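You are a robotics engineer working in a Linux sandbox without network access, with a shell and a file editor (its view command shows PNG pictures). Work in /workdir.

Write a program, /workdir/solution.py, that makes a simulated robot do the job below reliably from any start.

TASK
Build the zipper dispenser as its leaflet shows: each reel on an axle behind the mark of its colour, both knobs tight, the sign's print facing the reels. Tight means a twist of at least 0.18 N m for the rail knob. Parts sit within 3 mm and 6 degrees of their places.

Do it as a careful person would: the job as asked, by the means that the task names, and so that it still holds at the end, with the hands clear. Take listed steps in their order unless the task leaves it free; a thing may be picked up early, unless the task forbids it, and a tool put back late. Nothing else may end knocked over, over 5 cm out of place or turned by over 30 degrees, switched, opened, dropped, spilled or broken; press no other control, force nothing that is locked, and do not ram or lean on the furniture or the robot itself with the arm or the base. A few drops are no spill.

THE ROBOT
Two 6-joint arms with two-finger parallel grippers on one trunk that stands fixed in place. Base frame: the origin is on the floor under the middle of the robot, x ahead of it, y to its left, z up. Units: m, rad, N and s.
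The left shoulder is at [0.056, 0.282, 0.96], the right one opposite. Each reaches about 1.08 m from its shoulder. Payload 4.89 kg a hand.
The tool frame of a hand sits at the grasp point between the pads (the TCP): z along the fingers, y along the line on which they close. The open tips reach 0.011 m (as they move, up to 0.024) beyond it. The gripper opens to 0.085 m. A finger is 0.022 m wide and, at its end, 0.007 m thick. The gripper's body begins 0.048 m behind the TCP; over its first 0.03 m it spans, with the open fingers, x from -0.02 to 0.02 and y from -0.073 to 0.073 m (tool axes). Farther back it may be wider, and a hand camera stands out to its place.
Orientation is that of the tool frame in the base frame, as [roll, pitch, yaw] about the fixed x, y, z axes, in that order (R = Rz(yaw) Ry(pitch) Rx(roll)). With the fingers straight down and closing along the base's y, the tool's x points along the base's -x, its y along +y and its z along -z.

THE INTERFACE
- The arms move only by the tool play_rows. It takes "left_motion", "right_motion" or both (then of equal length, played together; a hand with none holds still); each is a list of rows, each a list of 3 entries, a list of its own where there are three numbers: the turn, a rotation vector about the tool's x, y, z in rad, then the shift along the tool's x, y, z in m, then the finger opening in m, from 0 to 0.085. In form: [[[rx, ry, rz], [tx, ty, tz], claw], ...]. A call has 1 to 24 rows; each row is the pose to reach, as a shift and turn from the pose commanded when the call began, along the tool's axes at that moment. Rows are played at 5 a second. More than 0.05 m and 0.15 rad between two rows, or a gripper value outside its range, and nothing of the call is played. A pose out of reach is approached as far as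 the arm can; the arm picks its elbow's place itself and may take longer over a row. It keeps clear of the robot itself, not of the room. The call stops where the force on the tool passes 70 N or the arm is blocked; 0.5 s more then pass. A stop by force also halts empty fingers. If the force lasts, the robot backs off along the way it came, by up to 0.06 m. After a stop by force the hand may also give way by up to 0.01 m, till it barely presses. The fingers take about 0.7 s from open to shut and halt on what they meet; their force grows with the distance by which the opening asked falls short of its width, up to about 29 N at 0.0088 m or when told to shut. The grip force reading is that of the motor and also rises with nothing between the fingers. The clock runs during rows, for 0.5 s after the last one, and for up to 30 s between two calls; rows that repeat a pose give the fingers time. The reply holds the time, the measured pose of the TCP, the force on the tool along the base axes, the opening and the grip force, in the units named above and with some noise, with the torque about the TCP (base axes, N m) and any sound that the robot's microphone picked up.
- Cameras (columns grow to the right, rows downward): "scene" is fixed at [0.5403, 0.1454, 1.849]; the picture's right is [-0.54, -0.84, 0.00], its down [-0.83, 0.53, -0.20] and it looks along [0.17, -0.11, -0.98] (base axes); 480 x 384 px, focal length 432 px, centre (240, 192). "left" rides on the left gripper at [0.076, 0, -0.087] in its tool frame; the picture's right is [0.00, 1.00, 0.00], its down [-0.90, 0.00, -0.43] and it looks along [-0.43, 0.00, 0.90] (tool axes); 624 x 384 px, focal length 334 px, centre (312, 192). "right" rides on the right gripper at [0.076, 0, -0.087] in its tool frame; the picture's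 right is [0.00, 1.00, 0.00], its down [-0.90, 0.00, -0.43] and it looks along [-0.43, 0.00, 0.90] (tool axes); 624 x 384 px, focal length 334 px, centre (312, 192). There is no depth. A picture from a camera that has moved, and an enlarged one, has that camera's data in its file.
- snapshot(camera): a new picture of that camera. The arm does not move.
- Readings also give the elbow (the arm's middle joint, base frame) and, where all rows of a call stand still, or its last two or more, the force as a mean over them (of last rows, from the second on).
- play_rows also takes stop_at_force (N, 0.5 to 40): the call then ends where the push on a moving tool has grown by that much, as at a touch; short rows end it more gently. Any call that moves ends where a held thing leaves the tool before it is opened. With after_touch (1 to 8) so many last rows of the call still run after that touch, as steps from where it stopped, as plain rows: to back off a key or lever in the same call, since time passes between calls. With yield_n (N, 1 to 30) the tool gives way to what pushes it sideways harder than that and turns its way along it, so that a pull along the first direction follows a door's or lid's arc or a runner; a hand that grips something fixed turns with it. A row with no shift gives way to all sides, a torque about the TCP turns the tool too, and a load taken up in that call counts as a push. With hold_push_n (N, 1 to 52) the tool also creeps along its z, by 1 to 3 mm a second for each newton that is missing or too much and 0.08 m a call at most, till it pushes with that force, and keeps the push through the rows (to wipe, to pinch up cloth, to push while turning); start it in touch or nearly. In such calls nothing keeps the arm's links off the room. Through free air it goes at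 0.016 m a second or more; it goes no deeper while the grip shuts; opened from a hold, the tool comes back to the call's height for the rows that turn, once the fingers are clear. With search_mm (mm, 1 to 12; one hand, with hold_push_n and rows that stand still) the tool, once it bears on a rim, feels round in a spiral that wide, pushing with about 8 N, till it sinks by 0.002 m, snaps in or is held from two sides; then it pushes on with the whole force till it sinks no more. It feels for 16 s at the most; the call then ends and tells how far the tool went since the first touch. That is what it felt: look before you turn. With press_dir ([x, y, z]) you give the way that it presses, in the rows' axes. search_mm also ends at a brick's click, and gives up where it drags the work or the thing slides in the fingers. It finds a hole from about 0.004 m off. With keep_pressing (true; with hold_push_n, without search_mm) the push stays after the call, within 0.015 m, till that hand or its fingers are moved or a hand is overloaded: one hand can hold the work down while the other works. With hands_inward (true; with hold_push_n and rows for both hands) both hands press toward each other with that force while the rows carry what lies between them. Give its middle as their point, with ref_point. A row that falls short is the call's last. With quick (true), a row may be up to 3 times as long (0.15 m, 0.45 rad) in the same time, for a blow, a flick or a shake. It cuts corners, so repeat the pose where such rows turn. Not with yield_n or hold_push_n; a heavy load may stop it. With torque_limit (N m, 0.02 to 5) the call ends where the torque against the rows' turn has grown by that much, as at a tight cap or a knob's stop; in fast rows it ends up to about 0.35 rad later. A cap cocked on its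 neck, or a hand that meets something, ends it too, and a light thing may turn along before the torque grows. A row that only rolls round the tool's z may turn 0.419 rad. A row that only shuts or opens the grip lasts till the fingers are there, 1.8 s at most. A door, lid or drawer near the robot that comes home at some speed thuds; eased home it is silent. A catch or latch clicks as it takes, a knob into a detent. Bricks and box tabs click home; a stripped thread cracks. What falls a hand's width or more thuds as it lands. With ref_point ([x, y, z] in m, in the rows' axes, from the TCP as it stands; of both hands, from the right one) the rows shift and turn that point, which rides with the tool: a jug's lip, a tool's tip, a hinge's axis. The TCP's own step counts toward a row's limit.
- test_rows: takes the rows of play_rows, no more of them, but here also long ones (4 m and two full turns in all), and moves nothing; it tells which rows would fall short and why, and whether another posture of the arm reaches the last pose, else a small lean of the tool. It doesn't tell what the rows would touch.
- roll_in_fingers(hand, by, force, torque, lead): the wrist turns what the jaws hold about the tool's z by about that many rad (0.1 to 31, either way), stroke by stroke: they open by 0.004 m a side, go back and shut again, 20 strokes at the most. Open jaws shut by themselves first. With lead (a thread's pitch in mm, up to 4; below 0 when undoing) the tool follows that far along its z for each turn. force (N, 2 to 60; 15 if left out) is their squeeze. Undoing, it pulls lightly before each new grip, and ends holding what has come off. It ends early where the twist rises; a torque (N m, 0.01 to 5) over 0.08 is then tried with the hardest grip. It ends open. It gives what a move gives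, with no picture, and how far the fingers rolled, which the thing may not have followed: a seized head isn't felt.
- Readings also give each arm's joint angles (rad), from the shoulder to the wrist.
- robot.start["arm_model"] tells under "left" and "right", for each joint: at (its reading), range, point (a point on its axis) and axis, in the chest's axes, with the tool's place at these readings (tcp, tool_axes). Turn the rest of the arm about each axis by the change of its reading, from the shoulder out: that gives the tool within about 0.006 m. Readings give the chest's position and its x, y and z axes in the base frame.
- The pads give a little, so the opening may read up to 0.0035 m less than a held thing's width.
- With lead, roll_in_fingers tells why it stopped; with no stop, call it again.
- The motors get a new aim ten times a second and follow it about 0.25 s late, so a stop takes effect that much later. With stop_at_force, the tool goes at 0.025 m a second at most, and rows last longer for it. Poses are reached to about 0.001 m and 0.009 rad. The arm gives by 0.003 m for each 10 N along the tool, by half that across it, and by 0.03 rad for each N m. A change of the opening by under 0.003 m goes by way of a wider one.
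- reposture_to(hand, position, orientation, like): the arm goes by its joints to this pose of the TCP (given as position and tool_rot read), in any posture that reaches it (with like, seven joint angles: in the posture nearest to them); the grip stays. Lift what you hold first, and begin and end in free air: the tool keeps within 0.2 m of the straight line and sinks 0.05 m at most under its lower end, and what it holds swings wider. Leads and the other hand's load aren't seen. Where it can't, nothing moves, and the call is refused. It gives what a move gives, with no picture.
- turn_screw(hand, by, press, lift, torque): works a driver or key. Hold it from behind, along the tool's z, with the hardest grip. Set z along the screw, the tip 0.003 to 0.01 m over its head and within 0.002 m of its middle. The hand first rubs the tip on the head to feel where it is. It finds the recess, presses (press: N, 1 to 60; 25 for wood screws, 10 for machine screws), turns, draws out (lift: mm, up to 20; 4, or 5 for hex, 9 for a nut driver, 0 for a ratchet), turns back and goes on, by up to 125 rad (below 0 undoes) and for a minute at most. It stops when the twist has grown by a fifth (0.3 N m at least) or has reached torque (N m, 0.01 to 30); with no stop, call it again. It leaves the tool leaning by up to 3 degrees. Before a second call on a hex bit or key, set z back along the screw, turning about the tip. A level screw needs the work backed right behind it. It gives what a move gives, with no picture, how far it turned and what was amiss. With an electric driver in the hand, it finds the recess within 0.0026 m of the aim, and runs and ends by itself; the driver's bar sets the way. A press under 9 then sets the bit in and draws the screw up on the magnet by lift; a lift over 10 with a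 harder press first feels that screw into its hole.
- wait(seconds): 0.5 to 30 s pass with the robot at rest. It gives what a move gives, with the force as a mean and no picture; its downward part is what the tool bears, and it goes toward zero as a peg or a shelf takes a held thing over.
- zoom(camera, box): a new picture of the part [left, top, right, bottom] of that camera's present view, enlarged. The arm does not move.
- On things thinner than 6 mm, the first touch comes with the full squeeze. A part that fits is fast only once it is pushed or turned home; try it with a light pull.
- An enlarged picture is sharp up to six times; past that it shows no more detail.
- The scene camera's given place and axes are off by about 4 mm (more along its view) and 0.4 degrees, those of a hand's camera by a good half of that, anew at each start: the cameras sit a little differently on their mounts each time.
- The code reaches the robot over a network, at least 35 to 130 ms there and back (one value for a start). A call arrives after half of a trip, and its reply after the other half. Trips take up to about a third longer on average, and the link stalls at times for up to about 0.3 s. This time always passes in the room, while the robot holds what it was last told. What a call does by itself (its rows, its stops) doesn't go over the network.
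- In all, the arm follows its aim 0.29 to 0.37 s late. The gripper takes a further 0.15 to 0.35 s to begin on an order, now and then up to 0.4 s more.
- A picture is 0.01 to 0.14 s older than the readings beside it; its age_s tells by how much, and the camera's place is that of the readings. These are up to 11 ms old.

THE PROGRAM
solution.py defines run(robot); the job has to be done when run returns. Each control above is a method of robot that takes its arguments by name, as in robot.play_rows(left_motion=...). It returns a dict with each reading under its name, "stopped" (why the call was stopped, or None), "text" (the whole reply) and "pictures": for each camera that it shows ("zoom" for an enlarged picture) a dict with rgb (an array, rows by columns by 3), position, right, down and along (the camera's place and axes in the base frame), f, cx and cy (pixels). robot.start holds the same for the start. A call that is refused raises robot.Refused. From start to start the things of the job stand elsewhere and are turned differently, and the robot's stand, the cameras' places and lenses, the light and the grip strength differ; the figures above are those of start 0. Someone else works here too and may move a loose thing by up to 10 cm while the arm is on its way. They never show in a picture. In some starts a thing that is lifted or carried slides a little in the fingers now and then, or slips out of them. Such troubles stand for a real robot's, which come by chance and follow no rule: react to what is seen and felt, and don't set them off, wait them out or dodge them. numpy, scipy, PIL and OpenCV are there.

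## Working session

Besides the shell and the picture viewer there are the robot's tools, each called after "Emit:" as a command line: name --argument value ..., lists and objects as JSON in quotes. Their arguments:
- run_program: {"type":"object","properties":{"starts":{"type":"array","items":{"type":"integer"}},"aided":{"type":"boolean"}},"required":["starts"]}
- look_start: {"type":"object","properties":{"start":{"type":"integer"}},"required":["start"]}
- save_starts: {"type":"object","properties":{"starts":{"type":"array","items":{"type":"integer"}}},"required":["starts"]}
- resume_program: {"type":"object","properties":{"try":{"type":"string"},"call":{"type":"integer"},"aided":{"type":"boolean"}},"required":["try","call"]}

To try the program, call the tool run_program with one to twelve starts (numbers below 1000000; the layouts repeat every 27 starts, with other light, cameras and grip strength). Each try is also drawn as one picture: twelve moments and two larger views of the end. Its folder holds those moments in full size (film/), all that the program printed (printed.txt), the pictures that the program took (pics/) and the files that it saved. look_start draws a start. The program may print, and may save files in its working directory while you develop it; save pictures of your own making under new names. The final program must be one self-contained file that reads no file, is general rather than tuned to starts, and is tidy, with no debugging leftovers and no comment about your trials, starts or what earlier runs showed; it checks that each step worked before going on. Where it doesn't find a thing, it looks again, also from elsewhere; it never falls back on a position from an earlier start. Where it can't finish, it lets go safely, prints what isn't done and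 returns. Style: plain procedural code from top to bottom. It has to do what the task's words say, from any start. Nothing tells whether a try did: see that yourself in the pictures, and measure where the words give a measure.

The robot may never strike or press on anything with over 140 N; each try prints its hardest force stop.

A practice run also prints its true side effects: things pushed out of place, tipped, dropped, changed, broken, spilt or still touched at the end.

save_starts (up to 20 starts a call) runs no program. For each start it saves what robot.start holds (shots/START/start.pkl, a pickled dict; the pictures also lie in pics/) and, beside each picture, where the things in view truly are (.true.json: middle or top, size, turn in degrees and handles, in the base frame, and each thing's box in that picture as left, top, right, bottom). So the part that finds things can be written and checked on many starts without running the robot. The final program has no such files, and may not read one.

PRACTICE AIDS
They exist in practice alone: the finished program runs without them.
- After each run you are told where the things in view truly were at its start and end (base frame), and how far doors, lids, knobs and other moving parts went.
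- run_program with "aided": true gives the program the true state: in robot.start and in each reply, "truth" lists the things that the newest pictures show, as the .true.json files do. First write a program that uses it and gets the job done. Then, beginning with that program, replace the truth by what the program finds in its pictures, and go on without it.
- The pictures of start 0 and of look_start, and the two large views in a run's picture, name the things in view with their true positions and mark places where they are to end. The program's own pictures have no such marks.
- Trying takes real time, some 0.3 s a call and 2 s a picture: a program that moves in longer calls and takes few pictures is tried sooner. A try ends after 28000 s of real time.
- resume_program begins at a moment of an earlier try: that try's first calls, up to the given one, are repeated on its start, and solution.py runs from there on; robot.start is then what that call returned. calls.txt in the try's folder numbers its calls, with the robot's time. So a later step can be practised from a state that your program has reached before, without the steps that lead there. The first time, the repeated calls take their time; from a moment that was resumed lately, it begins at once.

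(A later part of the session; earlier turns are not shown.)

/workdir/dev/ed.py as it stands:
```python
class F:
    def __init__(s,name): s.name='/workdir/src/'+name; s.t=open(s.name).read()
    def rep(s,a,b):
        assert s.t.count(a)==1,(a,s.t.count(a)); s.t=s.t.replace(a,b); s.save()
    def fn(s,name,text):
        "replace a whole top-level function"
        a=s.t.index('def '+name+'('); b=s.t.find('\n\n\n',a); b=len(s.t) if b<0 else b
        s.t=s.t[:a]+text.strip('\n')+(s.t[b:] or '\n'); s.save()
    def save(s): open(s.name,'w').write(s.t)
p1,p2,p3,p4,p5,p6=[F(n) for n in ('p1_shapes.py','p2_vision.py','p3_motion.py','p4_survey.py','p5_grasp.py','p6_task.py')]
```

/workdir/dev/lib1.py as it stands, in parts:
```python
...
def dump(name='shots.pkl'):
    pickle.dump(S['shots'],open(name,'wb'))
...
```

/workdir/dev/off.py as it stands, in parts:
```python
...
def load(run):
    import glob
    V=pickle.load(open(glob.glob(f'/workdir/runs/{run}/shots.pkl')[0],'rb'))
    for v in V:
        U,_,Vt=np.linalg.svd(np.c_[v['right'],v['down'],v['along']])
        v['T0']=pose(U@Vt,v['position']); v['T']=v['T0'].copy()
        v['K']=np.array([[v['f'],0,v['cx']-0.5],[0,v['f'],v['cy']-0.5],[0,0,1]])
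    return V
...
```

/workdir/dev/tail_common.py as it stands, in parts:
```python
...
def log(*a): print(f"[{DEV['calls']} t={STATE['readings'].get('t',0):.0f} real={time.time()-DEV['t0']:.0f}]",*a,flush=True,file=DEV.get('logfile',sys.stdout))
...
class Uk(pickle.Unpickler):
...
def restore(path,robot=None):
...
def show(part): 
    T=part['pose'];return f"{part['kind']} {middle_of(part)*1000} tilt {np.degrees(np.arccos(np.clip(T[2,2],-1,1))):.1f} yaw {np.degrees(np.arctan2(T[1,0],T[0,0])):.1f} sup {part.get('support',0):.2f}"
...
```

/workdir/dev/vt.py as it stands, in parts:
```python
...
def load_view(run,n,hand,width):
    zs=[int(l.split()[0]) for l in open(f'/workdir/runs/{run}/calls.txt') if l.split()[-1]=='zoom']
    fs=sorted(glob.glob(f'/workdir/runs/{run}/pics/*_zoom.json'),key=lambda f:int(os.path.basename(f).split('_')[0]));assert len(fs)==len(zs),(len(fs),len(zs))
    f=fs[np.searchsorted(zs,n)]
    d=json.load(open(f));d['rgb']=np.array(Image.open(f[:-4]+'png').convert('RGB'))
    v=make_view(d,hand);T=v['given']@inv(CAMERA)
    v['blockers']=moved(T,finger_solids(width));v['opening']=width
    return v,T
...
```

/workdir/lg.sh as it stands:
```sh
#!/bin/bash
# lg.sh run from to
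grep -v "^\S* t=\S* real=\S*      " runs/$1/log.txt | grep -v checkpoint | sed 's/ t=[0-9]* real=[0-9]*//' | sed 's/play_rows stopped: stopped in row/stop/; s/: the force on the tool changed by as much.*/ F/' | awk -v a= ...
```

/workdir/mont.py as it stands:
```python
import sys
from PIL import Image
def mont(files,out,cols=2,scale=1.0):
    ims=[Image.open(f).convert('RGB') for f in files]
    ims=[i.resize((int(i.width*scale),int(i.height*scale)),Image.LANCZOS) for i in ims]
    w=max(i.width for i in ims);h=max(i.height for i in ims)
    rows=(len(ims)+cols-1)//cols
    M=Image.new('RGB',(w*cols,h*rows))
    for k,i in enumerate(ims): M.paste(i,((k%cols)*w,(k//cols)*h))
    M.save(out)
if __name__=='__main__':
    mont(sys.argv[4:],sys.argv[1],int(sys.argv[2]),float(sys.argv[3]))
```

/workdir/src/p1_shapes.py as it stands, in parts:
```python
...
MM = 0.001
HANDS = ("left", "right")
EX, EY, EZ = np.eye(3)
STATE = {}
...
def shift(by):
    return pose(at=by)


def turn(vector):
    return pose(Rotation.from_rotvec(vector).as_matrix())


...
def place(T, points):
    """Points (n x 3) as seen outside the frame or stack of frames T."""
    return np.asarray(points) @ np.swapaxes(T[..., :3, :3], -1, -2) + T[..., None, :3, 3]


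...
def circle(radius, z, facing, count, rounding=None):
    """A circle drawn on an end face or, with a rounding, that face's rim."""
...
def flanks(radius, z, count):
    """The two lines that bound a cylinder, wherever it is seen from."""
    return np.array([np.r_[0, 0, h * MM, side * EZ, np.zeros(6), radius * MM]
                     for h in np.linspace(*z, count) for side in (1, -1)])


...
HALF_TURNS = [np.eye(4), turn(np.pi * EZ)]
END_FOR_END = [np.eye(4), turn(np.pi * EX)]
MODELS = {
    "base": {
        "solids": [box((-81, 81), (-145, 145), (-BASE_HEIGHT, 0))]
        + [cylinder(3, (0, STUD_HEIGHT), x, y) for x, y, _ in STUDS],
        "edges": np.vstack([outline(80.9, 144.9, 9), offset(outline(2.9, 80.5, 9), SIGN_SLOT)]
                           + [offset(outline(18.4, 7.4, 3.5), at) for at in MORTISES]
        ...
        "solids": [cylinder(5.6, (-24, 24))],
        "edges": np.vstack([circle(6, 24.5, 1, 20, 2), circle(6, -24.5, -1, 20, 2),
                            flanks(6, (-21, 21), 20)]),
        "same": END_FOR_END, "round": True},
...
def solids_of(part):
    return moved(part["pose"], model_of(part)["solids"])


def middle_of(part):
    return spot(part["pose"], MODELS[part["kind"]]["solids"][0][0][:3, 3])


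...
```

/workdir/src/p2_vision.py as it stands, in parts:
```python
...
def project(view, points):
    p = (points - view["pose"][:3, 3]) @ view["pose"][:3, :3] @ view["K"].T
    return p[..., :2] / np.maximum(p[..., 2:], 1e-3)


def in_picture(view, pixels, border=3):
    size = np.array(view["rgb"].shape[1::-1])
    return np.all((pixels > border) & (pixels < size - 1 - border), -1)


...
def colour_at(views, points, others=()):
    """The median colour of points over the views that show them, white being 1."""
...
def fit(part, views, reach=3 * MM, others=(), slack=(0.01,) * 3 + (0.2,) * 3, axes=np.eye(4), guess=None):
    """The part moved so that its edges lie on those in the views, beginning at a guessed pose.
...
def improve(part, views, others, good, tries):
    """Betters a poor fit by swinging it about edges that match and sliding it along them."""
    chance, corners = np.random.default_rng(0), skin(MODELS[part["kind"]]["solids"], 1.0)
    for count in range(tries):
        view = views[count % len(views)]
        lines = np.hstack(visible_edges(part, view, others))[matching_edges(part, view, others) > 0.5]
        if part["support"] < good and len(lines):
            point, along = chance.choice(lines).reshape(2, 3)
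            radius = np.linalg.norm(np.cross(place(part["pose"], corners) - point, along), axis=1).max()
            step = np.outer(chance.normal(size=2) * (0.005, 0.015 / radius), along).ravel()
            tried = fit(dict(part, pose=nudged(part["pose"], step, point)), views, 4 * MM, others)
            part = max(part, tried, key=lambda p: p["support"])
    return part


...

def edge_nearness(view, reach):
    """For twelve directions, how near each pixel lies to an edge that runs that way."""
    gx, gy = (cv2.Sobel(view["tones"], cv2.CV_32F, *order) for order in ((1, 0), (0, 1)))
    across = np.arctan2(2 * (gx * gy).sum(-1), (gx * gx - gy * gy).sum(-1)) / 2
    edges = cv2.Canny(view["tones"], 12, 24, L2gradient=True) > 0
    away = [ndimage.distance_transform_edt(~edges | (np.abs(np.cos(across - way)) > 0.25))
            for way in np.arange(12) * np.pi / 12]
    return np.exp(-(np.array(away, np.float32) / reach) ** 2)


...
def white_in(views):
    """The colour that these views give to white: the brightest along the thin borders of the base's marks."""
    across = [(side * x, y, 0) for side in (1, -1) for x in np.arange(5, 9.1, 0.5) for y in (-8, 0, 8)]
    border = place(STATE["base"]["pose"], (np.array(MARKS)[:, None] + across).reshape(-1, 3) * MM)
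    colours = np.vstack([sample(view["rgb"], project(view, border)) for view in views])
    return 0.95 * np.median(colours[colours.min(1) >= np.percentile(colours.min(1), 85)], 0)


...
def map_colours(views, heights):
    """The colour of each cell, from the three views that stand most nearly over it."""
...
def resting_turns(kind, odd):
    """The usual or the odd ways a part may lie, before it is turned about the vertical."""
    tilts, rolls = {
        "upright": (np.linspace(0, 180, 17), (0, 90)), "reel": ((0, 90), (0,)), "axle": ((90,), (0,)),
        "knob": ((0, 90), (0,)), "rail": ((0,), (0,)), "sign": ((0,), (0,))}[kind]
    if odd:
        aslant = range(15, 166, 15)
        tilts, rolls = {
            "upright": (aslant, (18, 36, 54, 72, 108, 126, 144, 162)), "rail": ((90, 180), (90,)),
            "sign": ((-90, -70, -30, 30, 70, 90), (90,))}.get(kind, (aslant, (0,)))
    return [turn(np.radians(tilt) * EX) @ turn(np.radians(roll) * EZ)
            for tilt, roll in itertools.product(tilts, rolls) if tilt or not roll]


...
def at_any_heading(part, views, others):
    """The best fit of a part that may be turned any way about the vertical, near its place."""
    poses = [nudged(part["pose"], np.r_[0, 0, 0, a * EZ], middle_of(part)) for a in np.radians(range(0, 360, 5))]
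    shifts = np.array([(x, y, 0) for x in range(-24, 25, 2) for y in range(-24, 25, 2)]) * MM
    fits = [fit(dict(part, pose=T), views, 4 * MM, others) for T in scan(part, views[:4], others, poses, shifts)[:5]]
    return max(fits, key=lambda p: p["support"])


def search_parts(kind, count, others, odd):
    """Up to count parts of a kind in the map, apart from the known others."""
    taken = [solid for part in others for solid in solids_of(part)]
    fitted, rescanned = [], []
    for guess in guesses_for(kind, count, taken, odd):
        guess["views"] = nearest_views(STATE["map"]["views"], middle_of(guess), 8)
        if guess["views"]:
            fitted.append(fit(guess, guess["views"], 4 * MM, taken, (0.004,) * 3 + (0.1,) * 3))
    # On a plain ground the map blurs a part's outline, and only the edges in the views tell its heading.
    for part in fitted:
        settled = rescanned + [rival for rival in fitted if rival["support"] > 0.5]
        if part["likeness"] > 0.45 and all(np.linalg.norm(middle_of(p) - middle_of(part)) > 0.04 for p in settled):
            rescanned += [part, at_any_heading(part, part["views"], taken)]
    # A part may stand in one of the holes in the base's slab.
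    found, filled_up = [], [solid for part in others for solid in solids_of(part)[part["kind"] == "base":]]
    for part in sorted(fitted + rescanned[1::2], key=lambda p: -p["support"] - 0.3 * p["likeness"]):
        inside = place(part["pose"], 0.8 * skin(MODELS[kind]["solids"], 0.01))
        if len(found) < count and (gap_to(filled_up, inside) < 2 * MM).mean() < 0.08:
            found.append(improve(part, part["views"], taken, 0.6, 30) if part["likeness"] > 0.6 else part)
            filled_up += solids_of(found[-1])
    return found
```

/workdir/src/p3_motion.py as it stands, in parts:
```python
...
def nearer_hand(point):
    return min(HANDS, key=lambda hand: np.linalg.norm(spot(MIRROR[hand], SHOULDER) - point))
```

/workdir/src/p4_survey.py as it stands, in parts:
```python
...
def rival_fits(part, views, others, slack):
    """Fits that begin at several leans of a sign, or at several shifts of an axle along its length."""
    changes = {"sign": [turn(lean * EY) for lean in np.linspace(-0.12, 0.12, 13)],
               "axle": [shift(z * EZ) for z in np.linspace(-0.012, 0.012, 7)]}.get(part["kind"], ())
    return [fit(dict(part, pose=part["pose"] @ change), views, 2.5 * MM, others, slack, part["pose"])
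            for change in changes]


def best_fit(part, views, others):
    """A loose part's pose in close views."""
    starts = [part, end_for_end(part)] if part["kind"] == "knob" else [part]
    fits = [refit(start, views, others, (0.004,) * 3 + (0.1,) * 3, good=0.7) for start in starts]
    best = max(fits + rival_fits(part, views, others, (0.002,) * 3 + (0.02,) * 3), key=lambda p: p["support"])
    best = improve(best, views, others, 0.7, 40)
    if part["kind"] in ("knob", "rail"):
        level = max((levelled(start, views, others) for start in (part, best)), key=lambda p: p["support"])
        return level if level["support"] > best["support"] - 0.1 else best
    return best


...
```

```bash
cd /workdir; cat > /tmp/t3.py <<'E'
exec(open('/workdir/dev/vt.py').read())
import re
rows=[]
for run in sorted(glob.glob('runs/02[0-7]_start*')):
    cks=sorted(glob.glob(run+'/ck_2??_upright.pkl'))
    if not cks or not os.path.exists(run+'/log.txt'): continue
    Uk.memo_.clear();restore(cks[0]);run=run[5:]
    STATE['white']={h:white_in([v for v in STATE['base views'] if v['camera']==h]) for h in HANDS}
    zs=[int(l.split()[0]) for l in open(f'/workdir/runs/{run}/calls.txt') if l.split()[-1]=='zoom']
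    for l in open(f'runs/{run}/log.txt',errors='ignore'):
        m=re.match(r'\[(\d+) .*inspect (True|False) axle \[(.*?)\] tilt (\S+) yaw (\S+) sup (\S+)',l)
        if not m: continue
        n=int(m[1]);p=np.array(m[3].split(),float)*MM;hand=nearer_hand(p)
        try: vs=[load_view(run,z,hand,0.03)[0] for z in [z for z in zs if z<=n][-2:]]
        except Exception as e: print(run,'skip',type(e));break
        cs=[]
        for v in vs:
            u,w=project(v,p);r=int(0.004*v['K'][0,0]/np.linalg.norm(v['pose'][:3,3]-p))
            patch=cv2.getRectSubPix(v['rgb'],(2*r+1,2*r+1),(float(u),float(w))).reshape(-1,3)/STATE['white'][hand];cs.append(patch)
        c=np.median(np.vstack(cs),0)
        print(run,n,m[2],(p*1000).round(),m[6],'col',c,'sat %.2f'%((c.max()-c.min())/c.max()),'r/b %.2f'%(c[0]/c[2]))
E
python3 /tmp/t3.py > /tmp/o.txt; wc -l /tmp/o.txt; sort -k1,1 /tmp/o.txt | awk '{print $(NF-2), $0}' | sort -n | cut -d' ' -f2- | tail -32; echo; awk '{print $(NF-2)}' /tmp/o.txt | sort -n | tr '\n' ' '
```

```text
59 /tmp/o.txt
027_start15 1287 True [ 696. -192.  767.] 0.79 col [0.7 0.7 0.8] sat 0.03 r/b 0.97
027_start15 573 True [701. 267. 767.] 0.87 col [0.9 0.9 0.9] sat 0.03 r/b 0.97
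020_start11 431 True [653. 318. 767.] 0.81 col [1.1 1.1 1.1] sat 0.04 r/b 0.96
020_start8 653 True [652. 316. 768.] 0.81 col [0.8 0.7 0.7] sat 0.04 r/b 1.04
020_start8 662 True [652. 406. 767.] 0.80 col [0.9 0.9 0.9] sat 0.04 r/b 1.04
027_start12 1384 True [ 646. -332.  767.] 0.76 col [0.7 0.7 0.7] sat 0.04 r/b 1.04
027_start13 575 True [ 646. -142.  767.] 0.87 col [0.8 0.8 0.8] sat 0.04 r/b 0.96
020_start11 571 True [ 648. -143.  766.] 0.86 col [0.8 0.7 0.7] sat 0.05 r/b 1.05
020_start3 751 True [ 647. -142.  766.] 0.82 col [0.7 0.7 0.7] sat 0.05 r/b 0.95
020_start8 729 True [652. 316. 767.] 0.86 col [0.9 0.9 0.9] sat 0.05 r/b 1.05
027_start16 1276 True [652. 316. 768.] 0.72 col [1.1 1.1 1. ] sat 0.05 r/b 1.05
020_start8 863 True [ 647. -232.  767.] 0.78 col [0.9 0.8 0.8] sat 0.06 r/b 1.06
027_start12 855 True [653. 217. 767.] 0.81 col [1.1 1.1 1.1] sat 0.06 r/b 0.94
027_start14 588 True [652. 267. 767.] 0.87 col [1.1 1.1 1.1] sat 0.06 r/b 0.94
027_start16 664 True [ 648. -232.  767.] 0.74 col [0.6 0.6 0.6] sat 0.06 r/b 1.06
027_start16 875 False [1071.  275.  906.] 0.51 col [1.  1.1 1.1] sat 0.06 r/b 0.94
027_start12 939 True [653. 308. 767.] 0.89 col [1.1 1.1 1.1] sat 0.07 r/b 0.93
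027_start13 1168 True [662. -61. 755.] 0.90 col [0.8 0.8 0.8] sat 0.07 r/b 0.93
027_start15 1200 True [ 697. -282.  767.] 0.88 col [0.8 0.8 0.8] sat 0.07 r/b 0.93
020_start11 638 True [ 648. -233.  766.] 0.76 col [0.7 0.6 0.6] sat 0.08 r/b 1.08
027_start13 662 True [652. 317. 767.] 0.79 col [1.  1.  1.1] sat 0.08 r/b 0.92
027_start15 1600 True [797. 354. 767.] 0.74 col [0.5 0.6 0.5] sat 0.10 r/b 1.07
027_start16 1263 True [653. 319. 770.] 0.68 col [0.8 0.8 0.9] sat 0.10 r/b 0.90
027_start13 957 True [652. 407. 767.] 0.70 col [0.8 0.8 0.9] sat 0.11 r/b 0.89
027_start14 672 True [652. 358. 766.] 0.82 col [0.9 1.  1. ] sat 0.12 r/b 0.88
027_start13 1133 True [715. 328. 773.] 0.69 col [0.5 0.6 0.5] sat 0.14 r/b 0.99
027_start15 1389 False [1071.  148.  850.] 0.61 col [0.8 0.7 0.7] sat 0.14 r/b 1.16
027_start15 1655 True [789. 348. 750.] 0.67 col [0.8 0.8 0.7] sat 0.16 r/b 1.19
027_start15 1889 False [783. 386. 755.] 0.57 col [0.6 0.6 0.5] sat 0.19 r/b 1.24
027_start15 1671 True [800. 349. 757.] 0.55 col [0.6 0.6 0.4] sat 0.34 r/b 1.53
027_start15 1636 True [799. 349. 756.] 0.52 col [0.6 0.5 0.4] sat 0.36 r/b 1.57
027_start15 1621 True [801. 348. 759.] 0.63 col [0.6 0.5 0.4] sat 0.37 r/b 1.59

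0.00 0.01 0.01 0.01 0.01 0.01 0.02 0.02 0.02 0.02 0.02 0.02 0.02 0.02 0.02 0.02 0.02 0.02 0.02 0.02 0.03 0.03 0.03 0.03 0.03 0.03 0.03 0.03 0.03 0.04 0.04 0.04 0.04 0.04 0.05 0.05 0.05 0.05 0.06 0.06 0.06 0.06 0.06 0.07 0.07 0.07 0.08 0.08 0.10 0.10 0.11 0.12 0.14 0.14 0.16 0.19 0.34 0.36 0.37 
```

```bash
cd /workdir; ls runs/027_start15/o1600* runs/027_start13/o1133* runs/027_start15/o1655* && python3 mont.py /tmp/a.png 1 0.7 runs/027_start15/o1600_inspect_axle.jpg runs/027_start13/o1133_inspect_axle.jpg runs/027_start15/o1655_inspect_axle.jpg; ./lg.sh 027_start13 1090 1175 150 | grep -v "wander\|plan_move\|let go\|refit"
```

```text
runs/027_start13/o1133_inspect_axle.jpg
runs/027_start15/o1600_inspect_axle.jpg
runs/027_start15/o1655_inspect_axle.jpg
[1090]   pinch 62.276780307868925 62.4
[1091] plan left cost 0.43 w 26  z pick [  -0.    0. -100.] z place [  -0.1   -0.  -100. ] tcp in part [47.5 -0.   0. ] to [812.6  44.2 821.1] skew 0
[1098]  picked, width 25.7 force [ 0.3 -0.1  0.5]
[1100]  fingers check_grip reel  n 110 sup 0.88 w 25.7 moved [-0.1 -0.6 -0.3] [-0.3 -0.   0.1] off square 0.1 cpu 0
[1103]  fingers check_grip reel  n 110 sup 0.88 w 25.7 moved [ 0.1 -0.5 -0.4] [-0.3 -0.   0.1] off square 0.1 cpu 0
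[1110]  fingers take_aim reel  n 283 sup 0.88 w 25.7 moved [-0.1 -0.7 -0.2] [-0.2 -0.   0.2] off square 0.2 l 0.86 [-0.4  0.4  0.8] r 0.71 [ 0.2 -1.2 
[1114]     stop 2 (left hand) F
[1114]   push left -0.9 [0.  0.5 1.2] [  0. -30.  10.]
[1118] ===== fit_reel ((-42, -84, 0),)
[1127] inspect True reel [862.4 296.9 791.4] tilt 89.9 yaw 0.2 sup 0.88 cpu 1.1
[1133] inspect True axle [715.1 327.9 772.8] tilt 0.5 yaw -98.7 sup 0.69 cpu 3.0
[1133] plan left cost 5.73 w 12 rest z pick [-59.2 -43.9 -67.6] z place [ 59.1 -34.1 -73.1] tcp in part [  0.  -22.4  20.9] to [663.8 -61.  754.4] ske
[1140]  picked, width 12.0 force [0.1 0.  0.1]
[1142]  fingers check_grip axle SLIPPED n 23 sup 0.48 w 12.0 moved [ 0.4 -0.7 -0.9] [-0.2  0.7 -0.2] off square 0.7 cpu 1
[1146]  fingers check_grip axle SLIPPED n 49 sup 0.67 w 12.0 moved [ 16.8  -1.  -42.7] [ 0.3 50.2  0.1] off square 49.9 cpu 1
[1152]  fingers check_grip axle  n 85 sup 0.61 w 12.0 moved [-0.3 -0.3 -1.4] [0.  0.4 0. ] off square 0.2 cpu 2
[1157]     stop 11 (left hand) F
[1157]   push left 0.3 [ 0.5 -0.6  0.1] [ 10.  20. -10.]
[1168] inspect True axle [661.7 -61.  754.8] tilt 89.9 yaw 58.7 sup 0.90 cpu 1.2
[1168] plan left cost 2.08 w 12  z pick [  -0.1    0.1 -100. ] z place [  -0.    -0.1 -100. ] tcp in part [  0.  -22.1  29. ] to [862.4 296.9 791.4] s
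```

View /tmp/a.png

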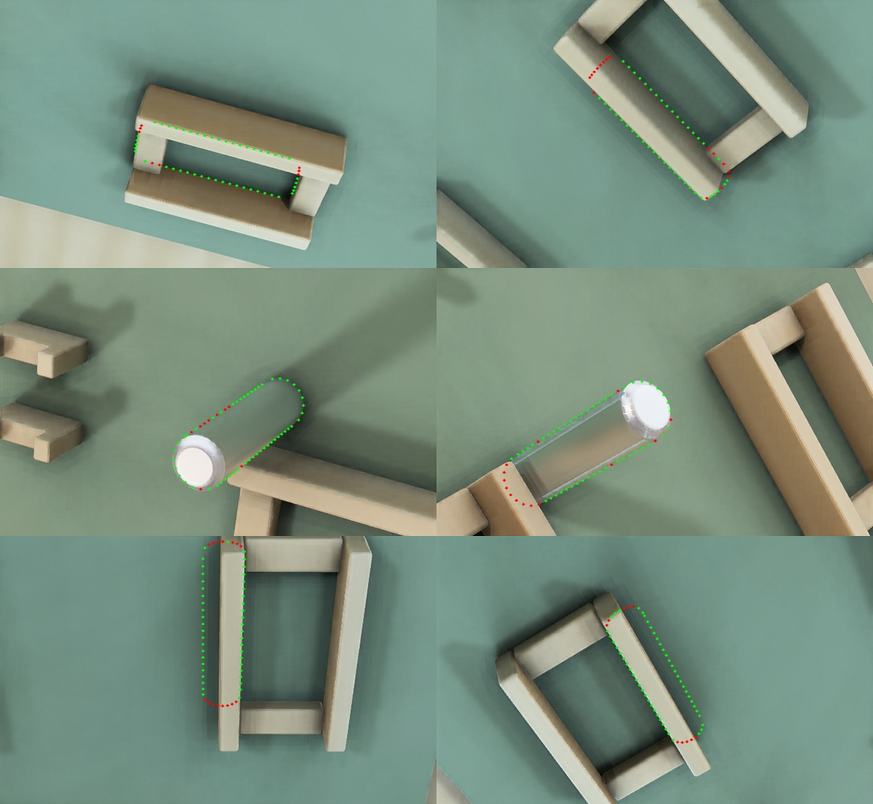

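```bash
cd /workdir; cat > /tmp/t3.py <<'E'
exec(open('/workdir/dev/vt.py').read())
import re
rows=[]
ENDS={"edges":np.vstack([circle(6, 24.5, 1, 20, 2), circle(6, -24.5, -1, 20, 2)]),"solids":MODELS['axle']['solids']}
for run in sorted(glob.glob('runs/02[0-7]_start*')):
    cks=sorted(glob.glob(run+'/ck_2??_upright.pkl'))
    if not cks or not os.path.exists(run+'/log.txt'): continue
    Uk.memo_.clear();restore(cks[0]);run=run[5:]
    STATE['white']={h:white_in([v for v in STATE['base views'] if v['camera']==h]) for h in HANDS}
    zs=[int(l.split()[0]) for l in open(f'/workdir/runs/{run}/calls.txt') if l.split()[-1]=='zoom']
    for l in open(f'runs/{run}/log.txt',errors='ignore'):
        m=re.match(r'\[(\d+) .*inspect (True|False) axle \[(.*?)\] tilt (\S+) yaw (\S+) sup (\S+)',l)
        if not m: continue
        n=int(m[1]);p=np.array(m[3].split(),float)*MM;hand=nearer_hand(p)
        try: vs=[load_view(run,z,hand,0.03)[0] for z in [z for z in zs if z<=n][-3:]]
        except Exception as e: print(run,'skip',type(e));break
        if n-[z for z in zs if z<=n][-3]>9 or not in_picture(vs[0],project(vs[0],p),100): vs=vs[1:]
        T=shift(p)@turn(np.radians(float(m[5]))*EZ)@turn(np.radians(float(m[4]))*EX)
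        part=fit({'kind':'axle','pose':T},vs,2.5*MM,(),(0.002,)*3+(0.05,)*3)
        ends=fit(dict(part,model=ENDS),vs,1.5*MM,(),(0.0005,)*3+(0.005,)*3)
        pts=place(part['pose'],np.outer(np.linspace(-20,20,21),EZ)*MM)
        cs=np.array([colour_at([v],pts) for v in vs])
        c=colour_at(vs,pts)
        rows.append((run,n,part,vs))
        print('%.2f'%ends['support'],run,n,m[2],(p*1000).round(),m[6],'%.2f'%part['support'],len(vs),'sat %.2f'%((c.max()-c.min())/c.max()),'each',(cs.max(1)-cs.min(1))/cs.max(1))
pickle.dump([(r,n,p,[{k:x for k,x in v.items()} for v in vs]) for r,n,p,vs in rows],open('/tmp/axles.pkl','wb'))
E
python3 /tmp/t3.py > /tmp/o.txt; sort -n /tmp/o.txt | head -24; cut -c1-4 /tmp/o.txt | sort -n | tr '\n' ' '
```

```text
0.14 027_start15 1389 False [1071.  148.  850.] 0.61 0.31 3 sat 0.07 each [0.1 0.  0.1]
0.17 027_start15 1636 True [799. 349. 756.] 0.52 0.52 3 sat 0.33 each [0.2 0.3 0.3]
0.20 027_start15 1889 False [783. 386. 755.] 0.57 0.38 3 sat 0.09 each [0.1 0.1 0.2]
0.22 027_start15 1655 True [789. 348. 750.] 0.67 0.66 2 sat 0.17 each [0.2 0.2]
0.22 027_start16 875 False [1071.  275.  906.] 0.51 0.27 3 sat 0.06 each [0.1 0.1 0.1]
0.26 027_start15 1621 True [801. 348. 759.] 0.63 0.56 3 sat 0.25 each [0.2 0.2 0.4]
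0.30 027_start15 1671 True [800. 349. 757.] 0.55 0.51 3 sat 0.31 each [0.4 0.2 0.4]
0.33 027_start16 1263 True [653. 319. 770.] 0.68 0.69 2 sat 0.07 each [0.1 0.1]
0.34 027_start15 1600 True [797. 354. 767.] 0.74 0.72 2 sat 0.18 each [0.2 0.2]
0.41 027_start16 1276 True [652. 316. 768.] 0.72 0.72 2 sat 0.01 each [0.1 0.1]
0.42 027_start12 1384 True [ 646. -332.  767.] 0.76 0.76 2 sat 0.04 each [0.1 0. ]
0.49 020_start8 662 True [652. 406. 767.] 0.80 0.79 2 sat 0.04 each [0. 0.]
0.51 020_start3 824 True [ 648. -232.  767.] 0.74 0.74 2 sat 0.01 each [0. 0.]
0.52 027_start10 1273 True [652. 411. 767.] 0.72 0.70 2 sat 0.06 each [0.1 0. ]
0.53 027_start13 1133 True [715. 328. 773.] 0.69 0.69 2 sat 0.14 each [0.2 0.1]
0.54 027_start13 957 True [652. 407. 767.] 0.70 0.72 2 sat 0.09 each [0.1 0.1]
0.54 027_start15 1287 True [ 696. -192.  767.] 0.79 0.78 2 sat 0.05 each [0.  0.1]
0.55 020_start11 638 True [ 648. -233.  766.] 0.76 0.75 2 sat 0.08 each [0.1 0.1]
0.55 020_start3 616 True [653. 408. 767.] 0.69 0.67 2 sat 0.05 each [0.1 0. ]
0.56 027_start12 1215 True [ 647. -242.  767.] 0.74 0.74 2 sat 0.04 each [0.1 0. ]
0.57 027_start15 951 True [ 697. -192.  766.] 0.79 0.79 2 sat 0.05 each [0. 0.]
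0.58 027_start16 1244 True [653. 316. 769.] 0.79 0.80 2 sat 0.04 each [0.  0.1]
0.60 027_start13 1045 True [ 646. -232.  767.] 0.81 0.82 2 sat 0.01 each [0. 0.]
0.60 027_start16 664 True [ 648. -232.  767.] 0.74 0.74 2 sat 0.04 each [0.1 0. ]
0.14 0.17 0.20 0.22 0.22 0.26 0.30 0.33 0.34 0.41 0.42 0.49 0.51 0.52 0.53 0.54 0.54 0.55 0.55 0.56 0.57 0.58 0.60 0.60 0.61 0.63 0.63 0.63 0.63 0.64 0.65 0.66 0.66 0.66 0.66 0.67 0.67 0.67 0.67 0.68 0.68 0.70 0.71 0.71 0.71 0.71 0.72 0.72 0.72 0.73 0.73 0.74 0.75 0.75 0.75 0.75 0.76 0.76 0.76 
```

```bash
cd /workdir; cat > /tmp/t4.py <<'E'
exec(open('/workdir/dev/vt.py').read())
ENDS={"edges":np.vstack([circle(6, 24.5, 1, 20, 2), circle(6, -24.5, -1, 20, 2)]),"solids":MODELS['axle']['solids']}
for f in sys.argv[1:]:
    Uk.memo_.clear();restore(glob.glob('runs/'+f+'_*.pkl')[0]);print(f)
    STATE['white']={h:white_in([v for v in STATE['base views'] if v['camera']==h]) for h in HANDS}
    M=STATE['map'];M['colours']=map_colours(M['views'],M['heights'])
    others=[p for p in STATE['parts'] if p['kind']!='axle'];taken=[s for p in others for s in solids_of(p)]
    for odd in (False,True):
        t=time.time()
        for p in search_parts('axle',6,others,odd):
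            ends=fit(dict(p,model=ENDS),p['views'],1.5*MM,taken,(0.0005,)*3+(0.005,)*3)
            c=colour_at(p['views'],place(p['pose'],np.outer(np.linspace(-20,20,21),EZ)*MM),taken)
            print('  ',odd,show(p),'lik %.2f ends %.2f'%(p['likeness'],ends['support']),'sat %.2f'%(np.ptp(c)/c.max()),'bright %.2f'%c.max())
        print('  t',round(time.time()-t))
E
(python3 /tmp/t4.py 027_start16/ck_241 027_start16/ck_1536 > /tmp/o1.txt &  python3 /tmp/t4.py 027_start15/ck_1587 027_start15/ck_1873 > /tmp/o2.txt; wait); cat /tmp/o1.txt /tmp/o2.txt
```

```text
027_start16/ck_241
   False axle [ 647.5 -142.2  766. ] tilt 90.0 yaw -0.1 sup 0.76 lik 0.91 ends 0.74 sat 0.06 bright 0.78
   False axle [ 647.6 -232.3  765.4] tilt 90.6 yaw -0.1 sup 0.72 lik 0.91 ends 0.69 sat 0.08 bright 0.75
   False axle [652.5 407.1 765.3] tilt 89.3 yaw 0.0 sup 0.63 lik 0.85 ends 0.59 sat 0.09 bright 1.12
   False axle [1078.2  261.5  898.3] tilt 89.9 yaw -179.9 sup 0.61 lik 0.82 ends 0.00 sat 0.06 bright 1.24
   False axle [1019.7  -49.6  818.5] tilt 79.5 yaw -175.1 sup 0.66 lik 0.63 ends 0.34 sat 0.03 bright 1.09
   False axle [652.9 317.2 765.3] tilt 91.8 yaw -179.6 sup 0.52 lik 0.86 ends 0.46 sat 0.03 bright 0.84
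  t 9
   True axle [ 647.5 -142.2  766. ] tilt 90.0 yaw -0.1 sup 0.76 lik 0.91 ends 0.74 sat 0.06 bright 0.78
   True axle [ 647.6 -232.3  765.4] tilt 90.6 yaw -0.1 sup 0.72 lik 0.91 ends 0.69 sat 0.08 bright 0.75
   True axle [652.5 407.1 765.3] tilt 89.3 yaw 0.0 sup 0.63 lik 0.85 ends 0.59 sat 0.09 bright 1.12
   True axle [1078.2  261.5  898.3] tilt 89.9 yaw -179.9 sup 0.61 lik 0.82 ends 0.00 sat 0.06 bright 1.24
   True axle [1019.7  -49.6  818.5] tilt 79.5 yaw -175.1 sup 0.66 lik 0.63 ends 0.34 sat 0.03 bright 1.09
   True axle [652.9 317.2 765.3] tilt 91.8 yaw -179.6 sup 0.52 lik 0.86 ends 0.46 sat 0.03 bright 0.84
  t 14
027_start16/ck_1536
   False axle [653.3 406.4 765. ] tilt 89.9 yaw -0.0 sup 0.63 lik 0.86 ends 0.57 sat 0.10 bright 1.00
   False axle [867.3 430.8 762.3] tilt 89.6 yaw 89.8 sup 0.62 lik 0.61 ends 0.30 sat 0.21 bright 0.81
   False axle [661.9 178.3 750.4] tilt 92.2 yaw -154.6 sup 0.53 lik 0.97 ends 0.37 sat 0.09 bright 1.14
   False axle [749.4 311.1 761.4] tilt 86.8 yaw 87.9 sup 0.58 lik 0.64 ends 0.29 sat 0.15 bright 0.89
   False axle [1018.2  -23.5  822.1] tilt 89.5 yaw -179.8 sup 0.56 lik 0.70 ends 0.18 sat 0.03 bright 0.94
   False axle [1073.1  271.   905.6] tilt 89.5 yaw 180.0 sup 0.57 lik 0.86 ends 0.20 sat 0.05 bright 1.19
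  t 14
   True axle [653.3 406.4 765. ] tilt 89.9 yaw -0.0 sup 0.63 lik 0.86 ends 0.57 sat 0.10 bright 1.00
   True axle [661.9 178.3 750.4] tilt 92.2 yaw -154.6 sup 0.53 lik 0.97 ends 0.37 sat 0.09 bright 1.14
   True axle [1073.2  228.2  853.7] tilt 161.2 yaw 152.1 sup 0.61 lik 0.69 ends 0.36 sat 0.11 bright 1.11
   True axle [1036.1  124.9  851.2] tilt 165.8 yaw 26.6 sup 0.56 lik 0.69 ends 0.24 sat 0.13 bright 0.85
   True axle [867.3 430.7 762.6] tilt 89.3 yaw 90.7 sup 0.62 lik 0.70 ends 0.31 sat 0.21 bright 0.81
   True axle [749.4 311.1 761.4] tilt 86.8 yaw 87.9 sup 0.58 lik 0.64 ends 0.29 sat 0.15 bright 0.89
  t 20
027_start15/ck_1587
   False axle [799.  351.8 757.2] tilt 90.0 yaw 90.0 sup 0.60 lik 0.72 ends 0.26 sat 0.13 bright 0.97
   False axle [ 800.5 -220.8  766.7] tilt 89.7 yaw -0.0 sup 0.55 lik 0.85 ends 0.03 sat 0.17 bright 0.30
   False axle [1073.3  105.7  822. ] tilt 91.5 yaw -171.3 sup 0.54 lik 0.78 ends 0.20 sat 0.03 bright 0.72
   False axle [786.7 271.2 742.1] tilt 89.4 yaw 108.7 sup 0.57 lik 0.72 ends 0.07 sat 0.21 bright 0.59
   False axle [920.8 352.3 752.9] tilt 90.1 yaw -90.0 sup 0.56 lik 0.67 ends 0.36 sat 0.20 bright 0.75
   False axle [798.2 232.9 765.2] tilt 89.9 yaw 90.3 sup 0.59 lik 0.67 ends 0.40 sat 0.09 bright 0.84
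  t 22
   True axle [910.  400.4 773.5] tilt 179.2 yaw -105.0 sup 0.67 lik 0.99 ends 0.70 sat 0.11 bright 0.69
   True axle [1064.5 -110.7  773.1] tilt 160.5 yaw -60.6 sup 0.75 lik 0.66 ends 0.35 sat 0.03 bright 0.97
   True axle [1041.1   30.   785.5] tilt 161.9 yaw -22.5 sup 0.60 lik 0.71 ends 0.33 sat 0.03 bright 0.98
   True axle [799.  351.8 757.2] tilt 90.0 yaw 90.0 sup 0.60 lik 0.72 ends 0.26 sat 0.13 bright 0.97
   True axle [ 800.5 -220.8  766.7] tilt 89.7 yaw -0.0 sup 0.55 lik 0.85 ends 0.03 sat 0.17 bright 0.30
   True axle [1061.7  239.4  859.8] tilt 107.6 yaw -3.0 sup 0.56 lik 0.69 ends 0.40 sat 0.09 bright 0.79
  t 19
027_start15/ck_1873
   False axle [ 812.9 -197.4  763.8] tilt 88.9 yaw -179.4 sup 0.57 lik 0.86 ends 0.09 sat 0.17 bright 0.36
   False axle [782.9 386.  755.3] tilt 90.3 yaw 90.1 sup 0.57 lik 0.71 ends 0.22 sat 0.08 bright 1.01
   False axle [798.4 266.6 766.4] tilt 89.6 yaw 90.2 sup 0.59 lik 0.76 ends 0.31 sat 0.09 bright 0.88
   False axle [1060.4 -105.6  790.7] tilt 89.7 yaw -107.9 sup 0.62 lik 0.48 ends 0.27 sat 0.02 bright 1.05
   False axle [916.1 348.  762.5] tilt 89.9 yaw -90.2 sup 0.58 lik 0.77 ends 0.33 sat 0.13 bright 0.91
   False axle [ 760.3 -182.9  761.9] tilt 69.0 yaw 87.8 sup 0.52 lik 0.82 ends 0.60 sat 0.23 bright 0.13
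  t 25
   True axle [1087.5 -118.4  774.8] tilt 159.6 yaw -51.5 sup 0.60 lik 0.69 ends 0.16 sat 0.00 bright 1.06
   True axle [ 812.9 -197.4  763.8] tilt 88.9 yaw -179.4 sup 0.57 lik 0.86 ends 0.09 sat 0.17 bright 0.36
   True axle [782.9 386.  755.3] tilt 90.3 yaw 90.1 sup 0.57 lik 0.71 ends 0.22 sat 0.08 bright 1.01
   True axle [798.4 266.6 766.4] tilt 89.6 yaw 90.2 sup 0.59 lik 0.76 ends 0.31 sat 0.09 bright 0.88
   True axle [909.7 400.4 773.7] tilt 0.5 yaw 20.2 sup 0.64 lik 0.99 ends 0.64 sat 0.09 bright 0.70
   True axle [916.1 348.  762.5] tilt 89.9 yaw -90.2 sup 0.58 lik 0.77 ends 0.33 sat 0.13 bright 0.91
  t 27
```

```bash
cd /workdir; cat > /tmp/e.py <<'E'
exec(open('/workdir/dev/ed.py').read())
p1.rep('''END_FOR_END = [np.eye(4), turn(np.pi * EX)]
''','''END_FOR_END = [np.eye(4), turn(np.pi * EX)]
AXLE_ENDS = np.vstack([circle(6, 24.5, 1, 20, 2), circle(6, -24.5, -1, 20, 2)])
''')
p1.rep('''        "edges": np.vstack([circle(6, 24.5, 1, 20, 2), circle(6, -24.5, -1, 20, 2),
                            flanks(6, (-21, 21), 20)]),''','''        "edges": np.vstack([AXLE_ENDS, flanks(6, (-21, 21), 20)]),''')
p2.rep('''def edge_nearness(''','''def vouched(part, views, others):
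    """A fit, an axle's with little more support than its ends have: any two parallel edges match its flanks."""
    if part["kind"] != "axle":
        return part
    ends = dict(part, model=dict(MODELS["axle"], edges=AXLE_ENDS))
    ends = fit(ends, views, 1.5 * MM, others, (0.5 * MM,) * 3 + (0.005,) * 3)
    return dict(part, support=min(part["support"], ends["support"] + 0.08))


def edge_nearness(''')
p2.rep('''"axle": ((90,), (0,)),''','''"axle": ((0, 90), (0,)),''')
p2.rep('''            fitted.append(fit(guess, guess["views"], 4 * MM, taken, (0.004,) * 3 + (0.1,) * 3))''',
'''            fitted.append(fit(guess, guess["views"], 4 * MM, taken, (0.004,) * 3 + (0.1,) * 3))
    fitted = [vouched(part, part["views"], taken) for part in fitted]''')
p2.rep('''    return max(fits, key=lambda p: p["support"])


def search_parts''','''    return best_of(fits, views, others)


def search_parts''')
p2.rep('''def edge_nearness(''','''def best_of(fits, views, others):
    return max((vouched(part, views, others) for part in fits), key=lambda part: part["support"])


def edge_nearness(''')
p2.rep('''            part = max(part, tried, key=lambda p: p["support"])''','''            part = best_of([part, tried], views, others) if tried["support"] > part["support"] else part''')
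p4.rep('''    best = max(fits + rival_fits(part, views, others, (0.002,) * 3 + (0.02,) * 3), key=lambda p: p["support"])
''','''    best = best_of(fits + rival_fits(part, views, others, (0.002,) * 3 + (0.02,) * 3), views, others)
''')
E
python3 /tmp/e.py
(python3 /tmp/t4.py 027_start16/ck_241 027_start16/ck_1536 027_start16/ck_1754 > /tmp/o1.txt &  python3 /tmp/t4.py 027_start15/ck_1587 027_start13/ck_241 027_start12/ck_270 > /tmp/o2.txt; wait); cat /tmp/o1.txt /tmp/o2.txt | grep -v True | cut -c1-100
cat > /tmp/t5.py <<'E'
exec(open('/workdir/dev/vt.py').read())
out=[]
for run,n,p,vs in pickle.load(open('/tmp/axles.pkl','rb')):
    b=best_fit(p,vs,());out.append((round(b['support'],2),run,n,len(vs),middle_of(p)*1000,middle_of(b)*1000))
out.sort(key=lambda o:o[0])
for o in out[:16]: print(*o)
print([o[0] for o in out])
E
python3 /tmp/t5.py
```

```text
027_start16/ck_241
   False axle [ 647.5 -142.2  766. ] tilt 90.0 yaw -0.1 sup 0.76 lik 0.91 ends 0.74 sat 0.06 bright 
   False axle [ 647.6 -232.3  765.4] tilt 90.6 yaw -0.1 sup 0.72 lik 0.91 ends 0.69 sat 0.08 bright 
   False axle [652.5 407.1 765.3] tilt 89.3 yaw 0.0 sup 0.63 lik 0.85 ends 0.59 sat 0.09 bright 1.12
   False axle [652.9 317.2 765.3] tilt 91.8 yaw -179.6 sup 0.52 lik 0.86 ends 0.46 sat 0.03 bright 0
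   False axle [1048.6   44.6  859.2] tilt 4.1 yaw 147.9 sup 0.50 lik 0.76 ends 0.43 sat 0.24 bright 
   False axle [1050.   155.5  857.7] tilt 1.5 yaw 145.4 sup 0.45 lik 0.68 ends 0.38 sat 0.16 bright 
  t 16
  t 19
027_start16/ck_1536
   False axle [653.3 406.4 765. ] tilt 89.9 yaw -0.0 sup 0.63 lik 0.86 ends 0.57 sat 0.10 bright 1.0
   False axle [659.6 177.  757.6] tilt 89.3 yaw 55.9 sup 0.49 lik 0.97 ends 0.45 sat 0.07 bright 1.1
   False axle [1064.2  271.6  892.8] tilt 88.9 yaw -179.4 sup 0.43 lik 0.86 ends 0.35 sat 0.05 brigh
   False axle [1047.8  157.4  859.7] tilt 2.6 yaw -164.9 sup 0.42 lik 0.65 ends 0.41 sat 0.16 bright
   False axle [867.8 418.7 756.4] tilt 101.0 yaw 28.3 sup 0.43 lik 0.61 ends 0.62 sat 0.20 bright 0.
   False axle [1016.5  -48.5  823.4] tilt 91.8 yaw 2.6 sup 0.42 lik 0.70 ends 0.34 sat 0.03 bright 0
  t 28
  t 27
027_start16/ck_1754
   False axle [653.1 406.6 765.1] tilt 89.7 yaw -0.0 sup 0.67 lik 0.89 ends 0.59 sat 0.09 bright 1.0
   False axle [659.6 176.4 754.8] tilt 104.4 yaw -102.7 sup 0.50 lik 0.95 ends 0.58 sat 0.04 bright 
   False axle [866.7 329.8 768.9] tilt 21.8 yaw 40.9 sup 0.51 lik 0.91 ends 0.49 sat 0.07 bright 0.4
   False axle [1056.5  -78.4  835.2] tilt 8.2 yaw 4.6 sup 0.50 lik 0.72 ends 0.43 sat 0.37 bright 0.
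   False axle [1013.7   14.9  834.5] tilt 107.7 yaw 9.8 sup 0.44 lik 0.71 ends 0.36 sat 0.03 bright 
   False axle [867.2 423.7 751.7] tilt 84.7 yaw -90.2 sup 0.49 lik 0.75 ends 0.48 sat 0.18 bright 0.
  t 26
  t 24
027_start15/ck_1587
   False axle [910.  400.3 773.5] tilt 0.8 yaw -0.0 sup 0.67 lik 1.00 ends 0.71 sat 0.11 bright 0.69
   False axle [ 760.3 -181.   761.6] tilt 111.2 yaw -114.9 sup 0.49 lik 0.77 ends 0.61 sat 0.16 brig
   False axle [821.1 366.4 749.2] tilt 91.3 yaw 178.9 sup 0.51 lik 0.77 ends 0.64 sat 0.16 bright 0.
   False axle [ 759.8 -245.9  769.6] tilt 76.9 yaw 87.3 sup 0.55 lik 0.85 ends 0.54 sat 0.17 bright 
   False axle [1068.7  147.4  857.3] tilt 107.4 yaw -4.3 sup 0.48 lik 0.60 ends 0.40 sat 0.03 bright
   False axle [919.2 357.5 740.8] tilt 90.2 yaw -89.7 sup 0.42 lik 0.78 ends 0.34 sat 0.20 bright 0.
  t 33
  t 30
027_start13/ck_241
   False axle [ 646.3 -142.7  766. ] tilt 90.1 yaw -0.1 sup 0.81 lik 0.93 ends 0.73 sat 0.07 bright 
   False axle [ 646.5 -232.9  764.7] tilt 90.4 yaw -0.1 sup 0.79 lik 0.93 ends 0.71 sat 0.01 bright 
   False axle [652.5 407.1 765.8] tilt 89.7 yaw 0.1 sup 0.73 lik 0.80 ends 0.65 sat 0.11 bright 0.98
   False axle [652.7 317.1 765.5] tilt 89.6 yaw 0.1 sup 0.65 lik 0.82 ends 0.57 sat 0.04 bright 0.80
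   False axle [1041.3  158.5  861. ] tilt 8.6 yaw 29.5 sup 0.48 lik 0.86 ends 0.40 sat 0.34 bright 0
   False axle [897.8 466.  745.9] tilt 89.9 yaw -90.1 sup 0.50 lik 0.46 ends 0.45 sat 0.15 bright 0.
  t 16
  t 18
027_start12/ck_270
   False axle [ 647.  -242.9  765.9] tilt 89.8 yaw -0.2 sup 0.75 lik 0.93 ends 0.67 sat 0.07 bright 
   False axle [ 647.  -333.   765.7] tilt 90.8 yaw -0.1 sup 0.69 lik 0.95 ends 0.61 sat 0.04 bright 
   False axle [652.7 307.2 766.2] tilt 90.5 yaw -0.7 sup 0.63 lik 0.83 ends 0.55 sat 0.04 bright 0.9
   False axle [652.7 217.  766. ] tilt 89.7 yaw -0.4 sup 0.61 lik 0.83 ends 0.53 sat 0.03 bright 0.8
   False axle [1036.7  101.3  785. ] tilt 8.6 yaw 99.6 sup 0.46 lik 0.88 ends 0.42 sat 0.16 bright 0
   False axle [1080.6 -147.5  810.4] tilt 5.2 yaw -135.4 sup 0.39 lik 0.71 ends 0.46 sat 0.04 bright
  t 14
  t 13
0.35 027_start15 1889 3 [784.1 385.5 755.2] [792.1 380.2 750.8]
0.41 027_start15 1389 3 [1069.8  146.7  849.1] [1070.6  154.2  848. ]
0.42 027_start15 1636 3 [798.9 348.7 755.7] [794.7 362.5 756.3]
0.42 027_start16 875 3 [1071.6  277.6  905.8] [1062.7  270.5  901. ]
0.43 027_start15 1671 3 [799.7 349.2 757. ] [799.7 349.1 756.6]
0.48 027_start15 1621 3 [801.1 347.6 758.4] [799.5 359.4 750.9]
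0.49 027_start16 1263 2 [652.7 318.6 770.4] [653.9 318.3 768. ]
0.52 027_start15 1600 2 [797.  354.4 767.3] [796.4 367.3 769.9]
0.53 027_start15 1655 2 [788.9 347.9 749. ] [797.7 360.1 744.4]
0.56 027_start12 1384 2 [ 646.4 -332.1  767.1] [ 646.4 -332.2  767.1]
0.6 027_start16 1276 2 [652.5 316.3 768. ] [653.8 316.6 766.8]
0.65 020_start3 824 2 [ 647.5 -232.4  766.8] [ 648.4 -232.2  765.3]
0.65 027_start13 1133 2 [715.1 327.9 772.8] [715.1 327.9 772.8]
0.66 027_start15 1287 2 [ 696.2 -192.   766.6] [ 696.2 -192.   766.5]
0.67 027_start10 1273 2 [651.5 411.2 767.2] [651.5 411.6 767.1]
0.67 027_start13 957 2 [652.4 407.  767.3] [652.4 407.  767.2]
[np.float64(0.35), np.float64(0.41), np.float64(0.42), np.float64(0.42), np.float64(0.43), np.float64(0.48), np.float64(0.49), np.float64(0.52), np.float64(0.53), np.float64(0.56), np.float64(0.6), np.float64(0.65), np.float64(0.65), np.float64(0.66), np.float64(0.67), np.float64(0.67), np.float64(0.68), np.float64(0.68), np.float64(0.68), np.float64(0.68), np.float64(0.68), np.float64(0.7), np.float64(0.71), np.float64(0.71), np.float64(0.71), np.float64(0.71), np.float64(0.71), np.float64(0.71), np.float64(0.71), np.float64(0.74), np.float64(0.74), np.float64(0.74), np.float64(0.74), np.float64(0.75), np.float64(0.75), np.float64(0.75), np.float64(0.76), np.float64(0.76), np.float64(0.76), np.float64(0.77), np.float64(0.78), np.float64(0.78), np.float64(0.78), np.float64(0.78), np.float64(0.79), np.float64(0.79), np.float64(0.79), np.float64(0.81), np.float64(0.82), np.float64(0.82), np.float64(0.82), np.float64(0.83), np.float64(0.83), np.float64(0.83), np.float64(0.83), np.float64(0.83), np.float64(0.84), np.float64(0.84), np.float64(0.88)]
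```

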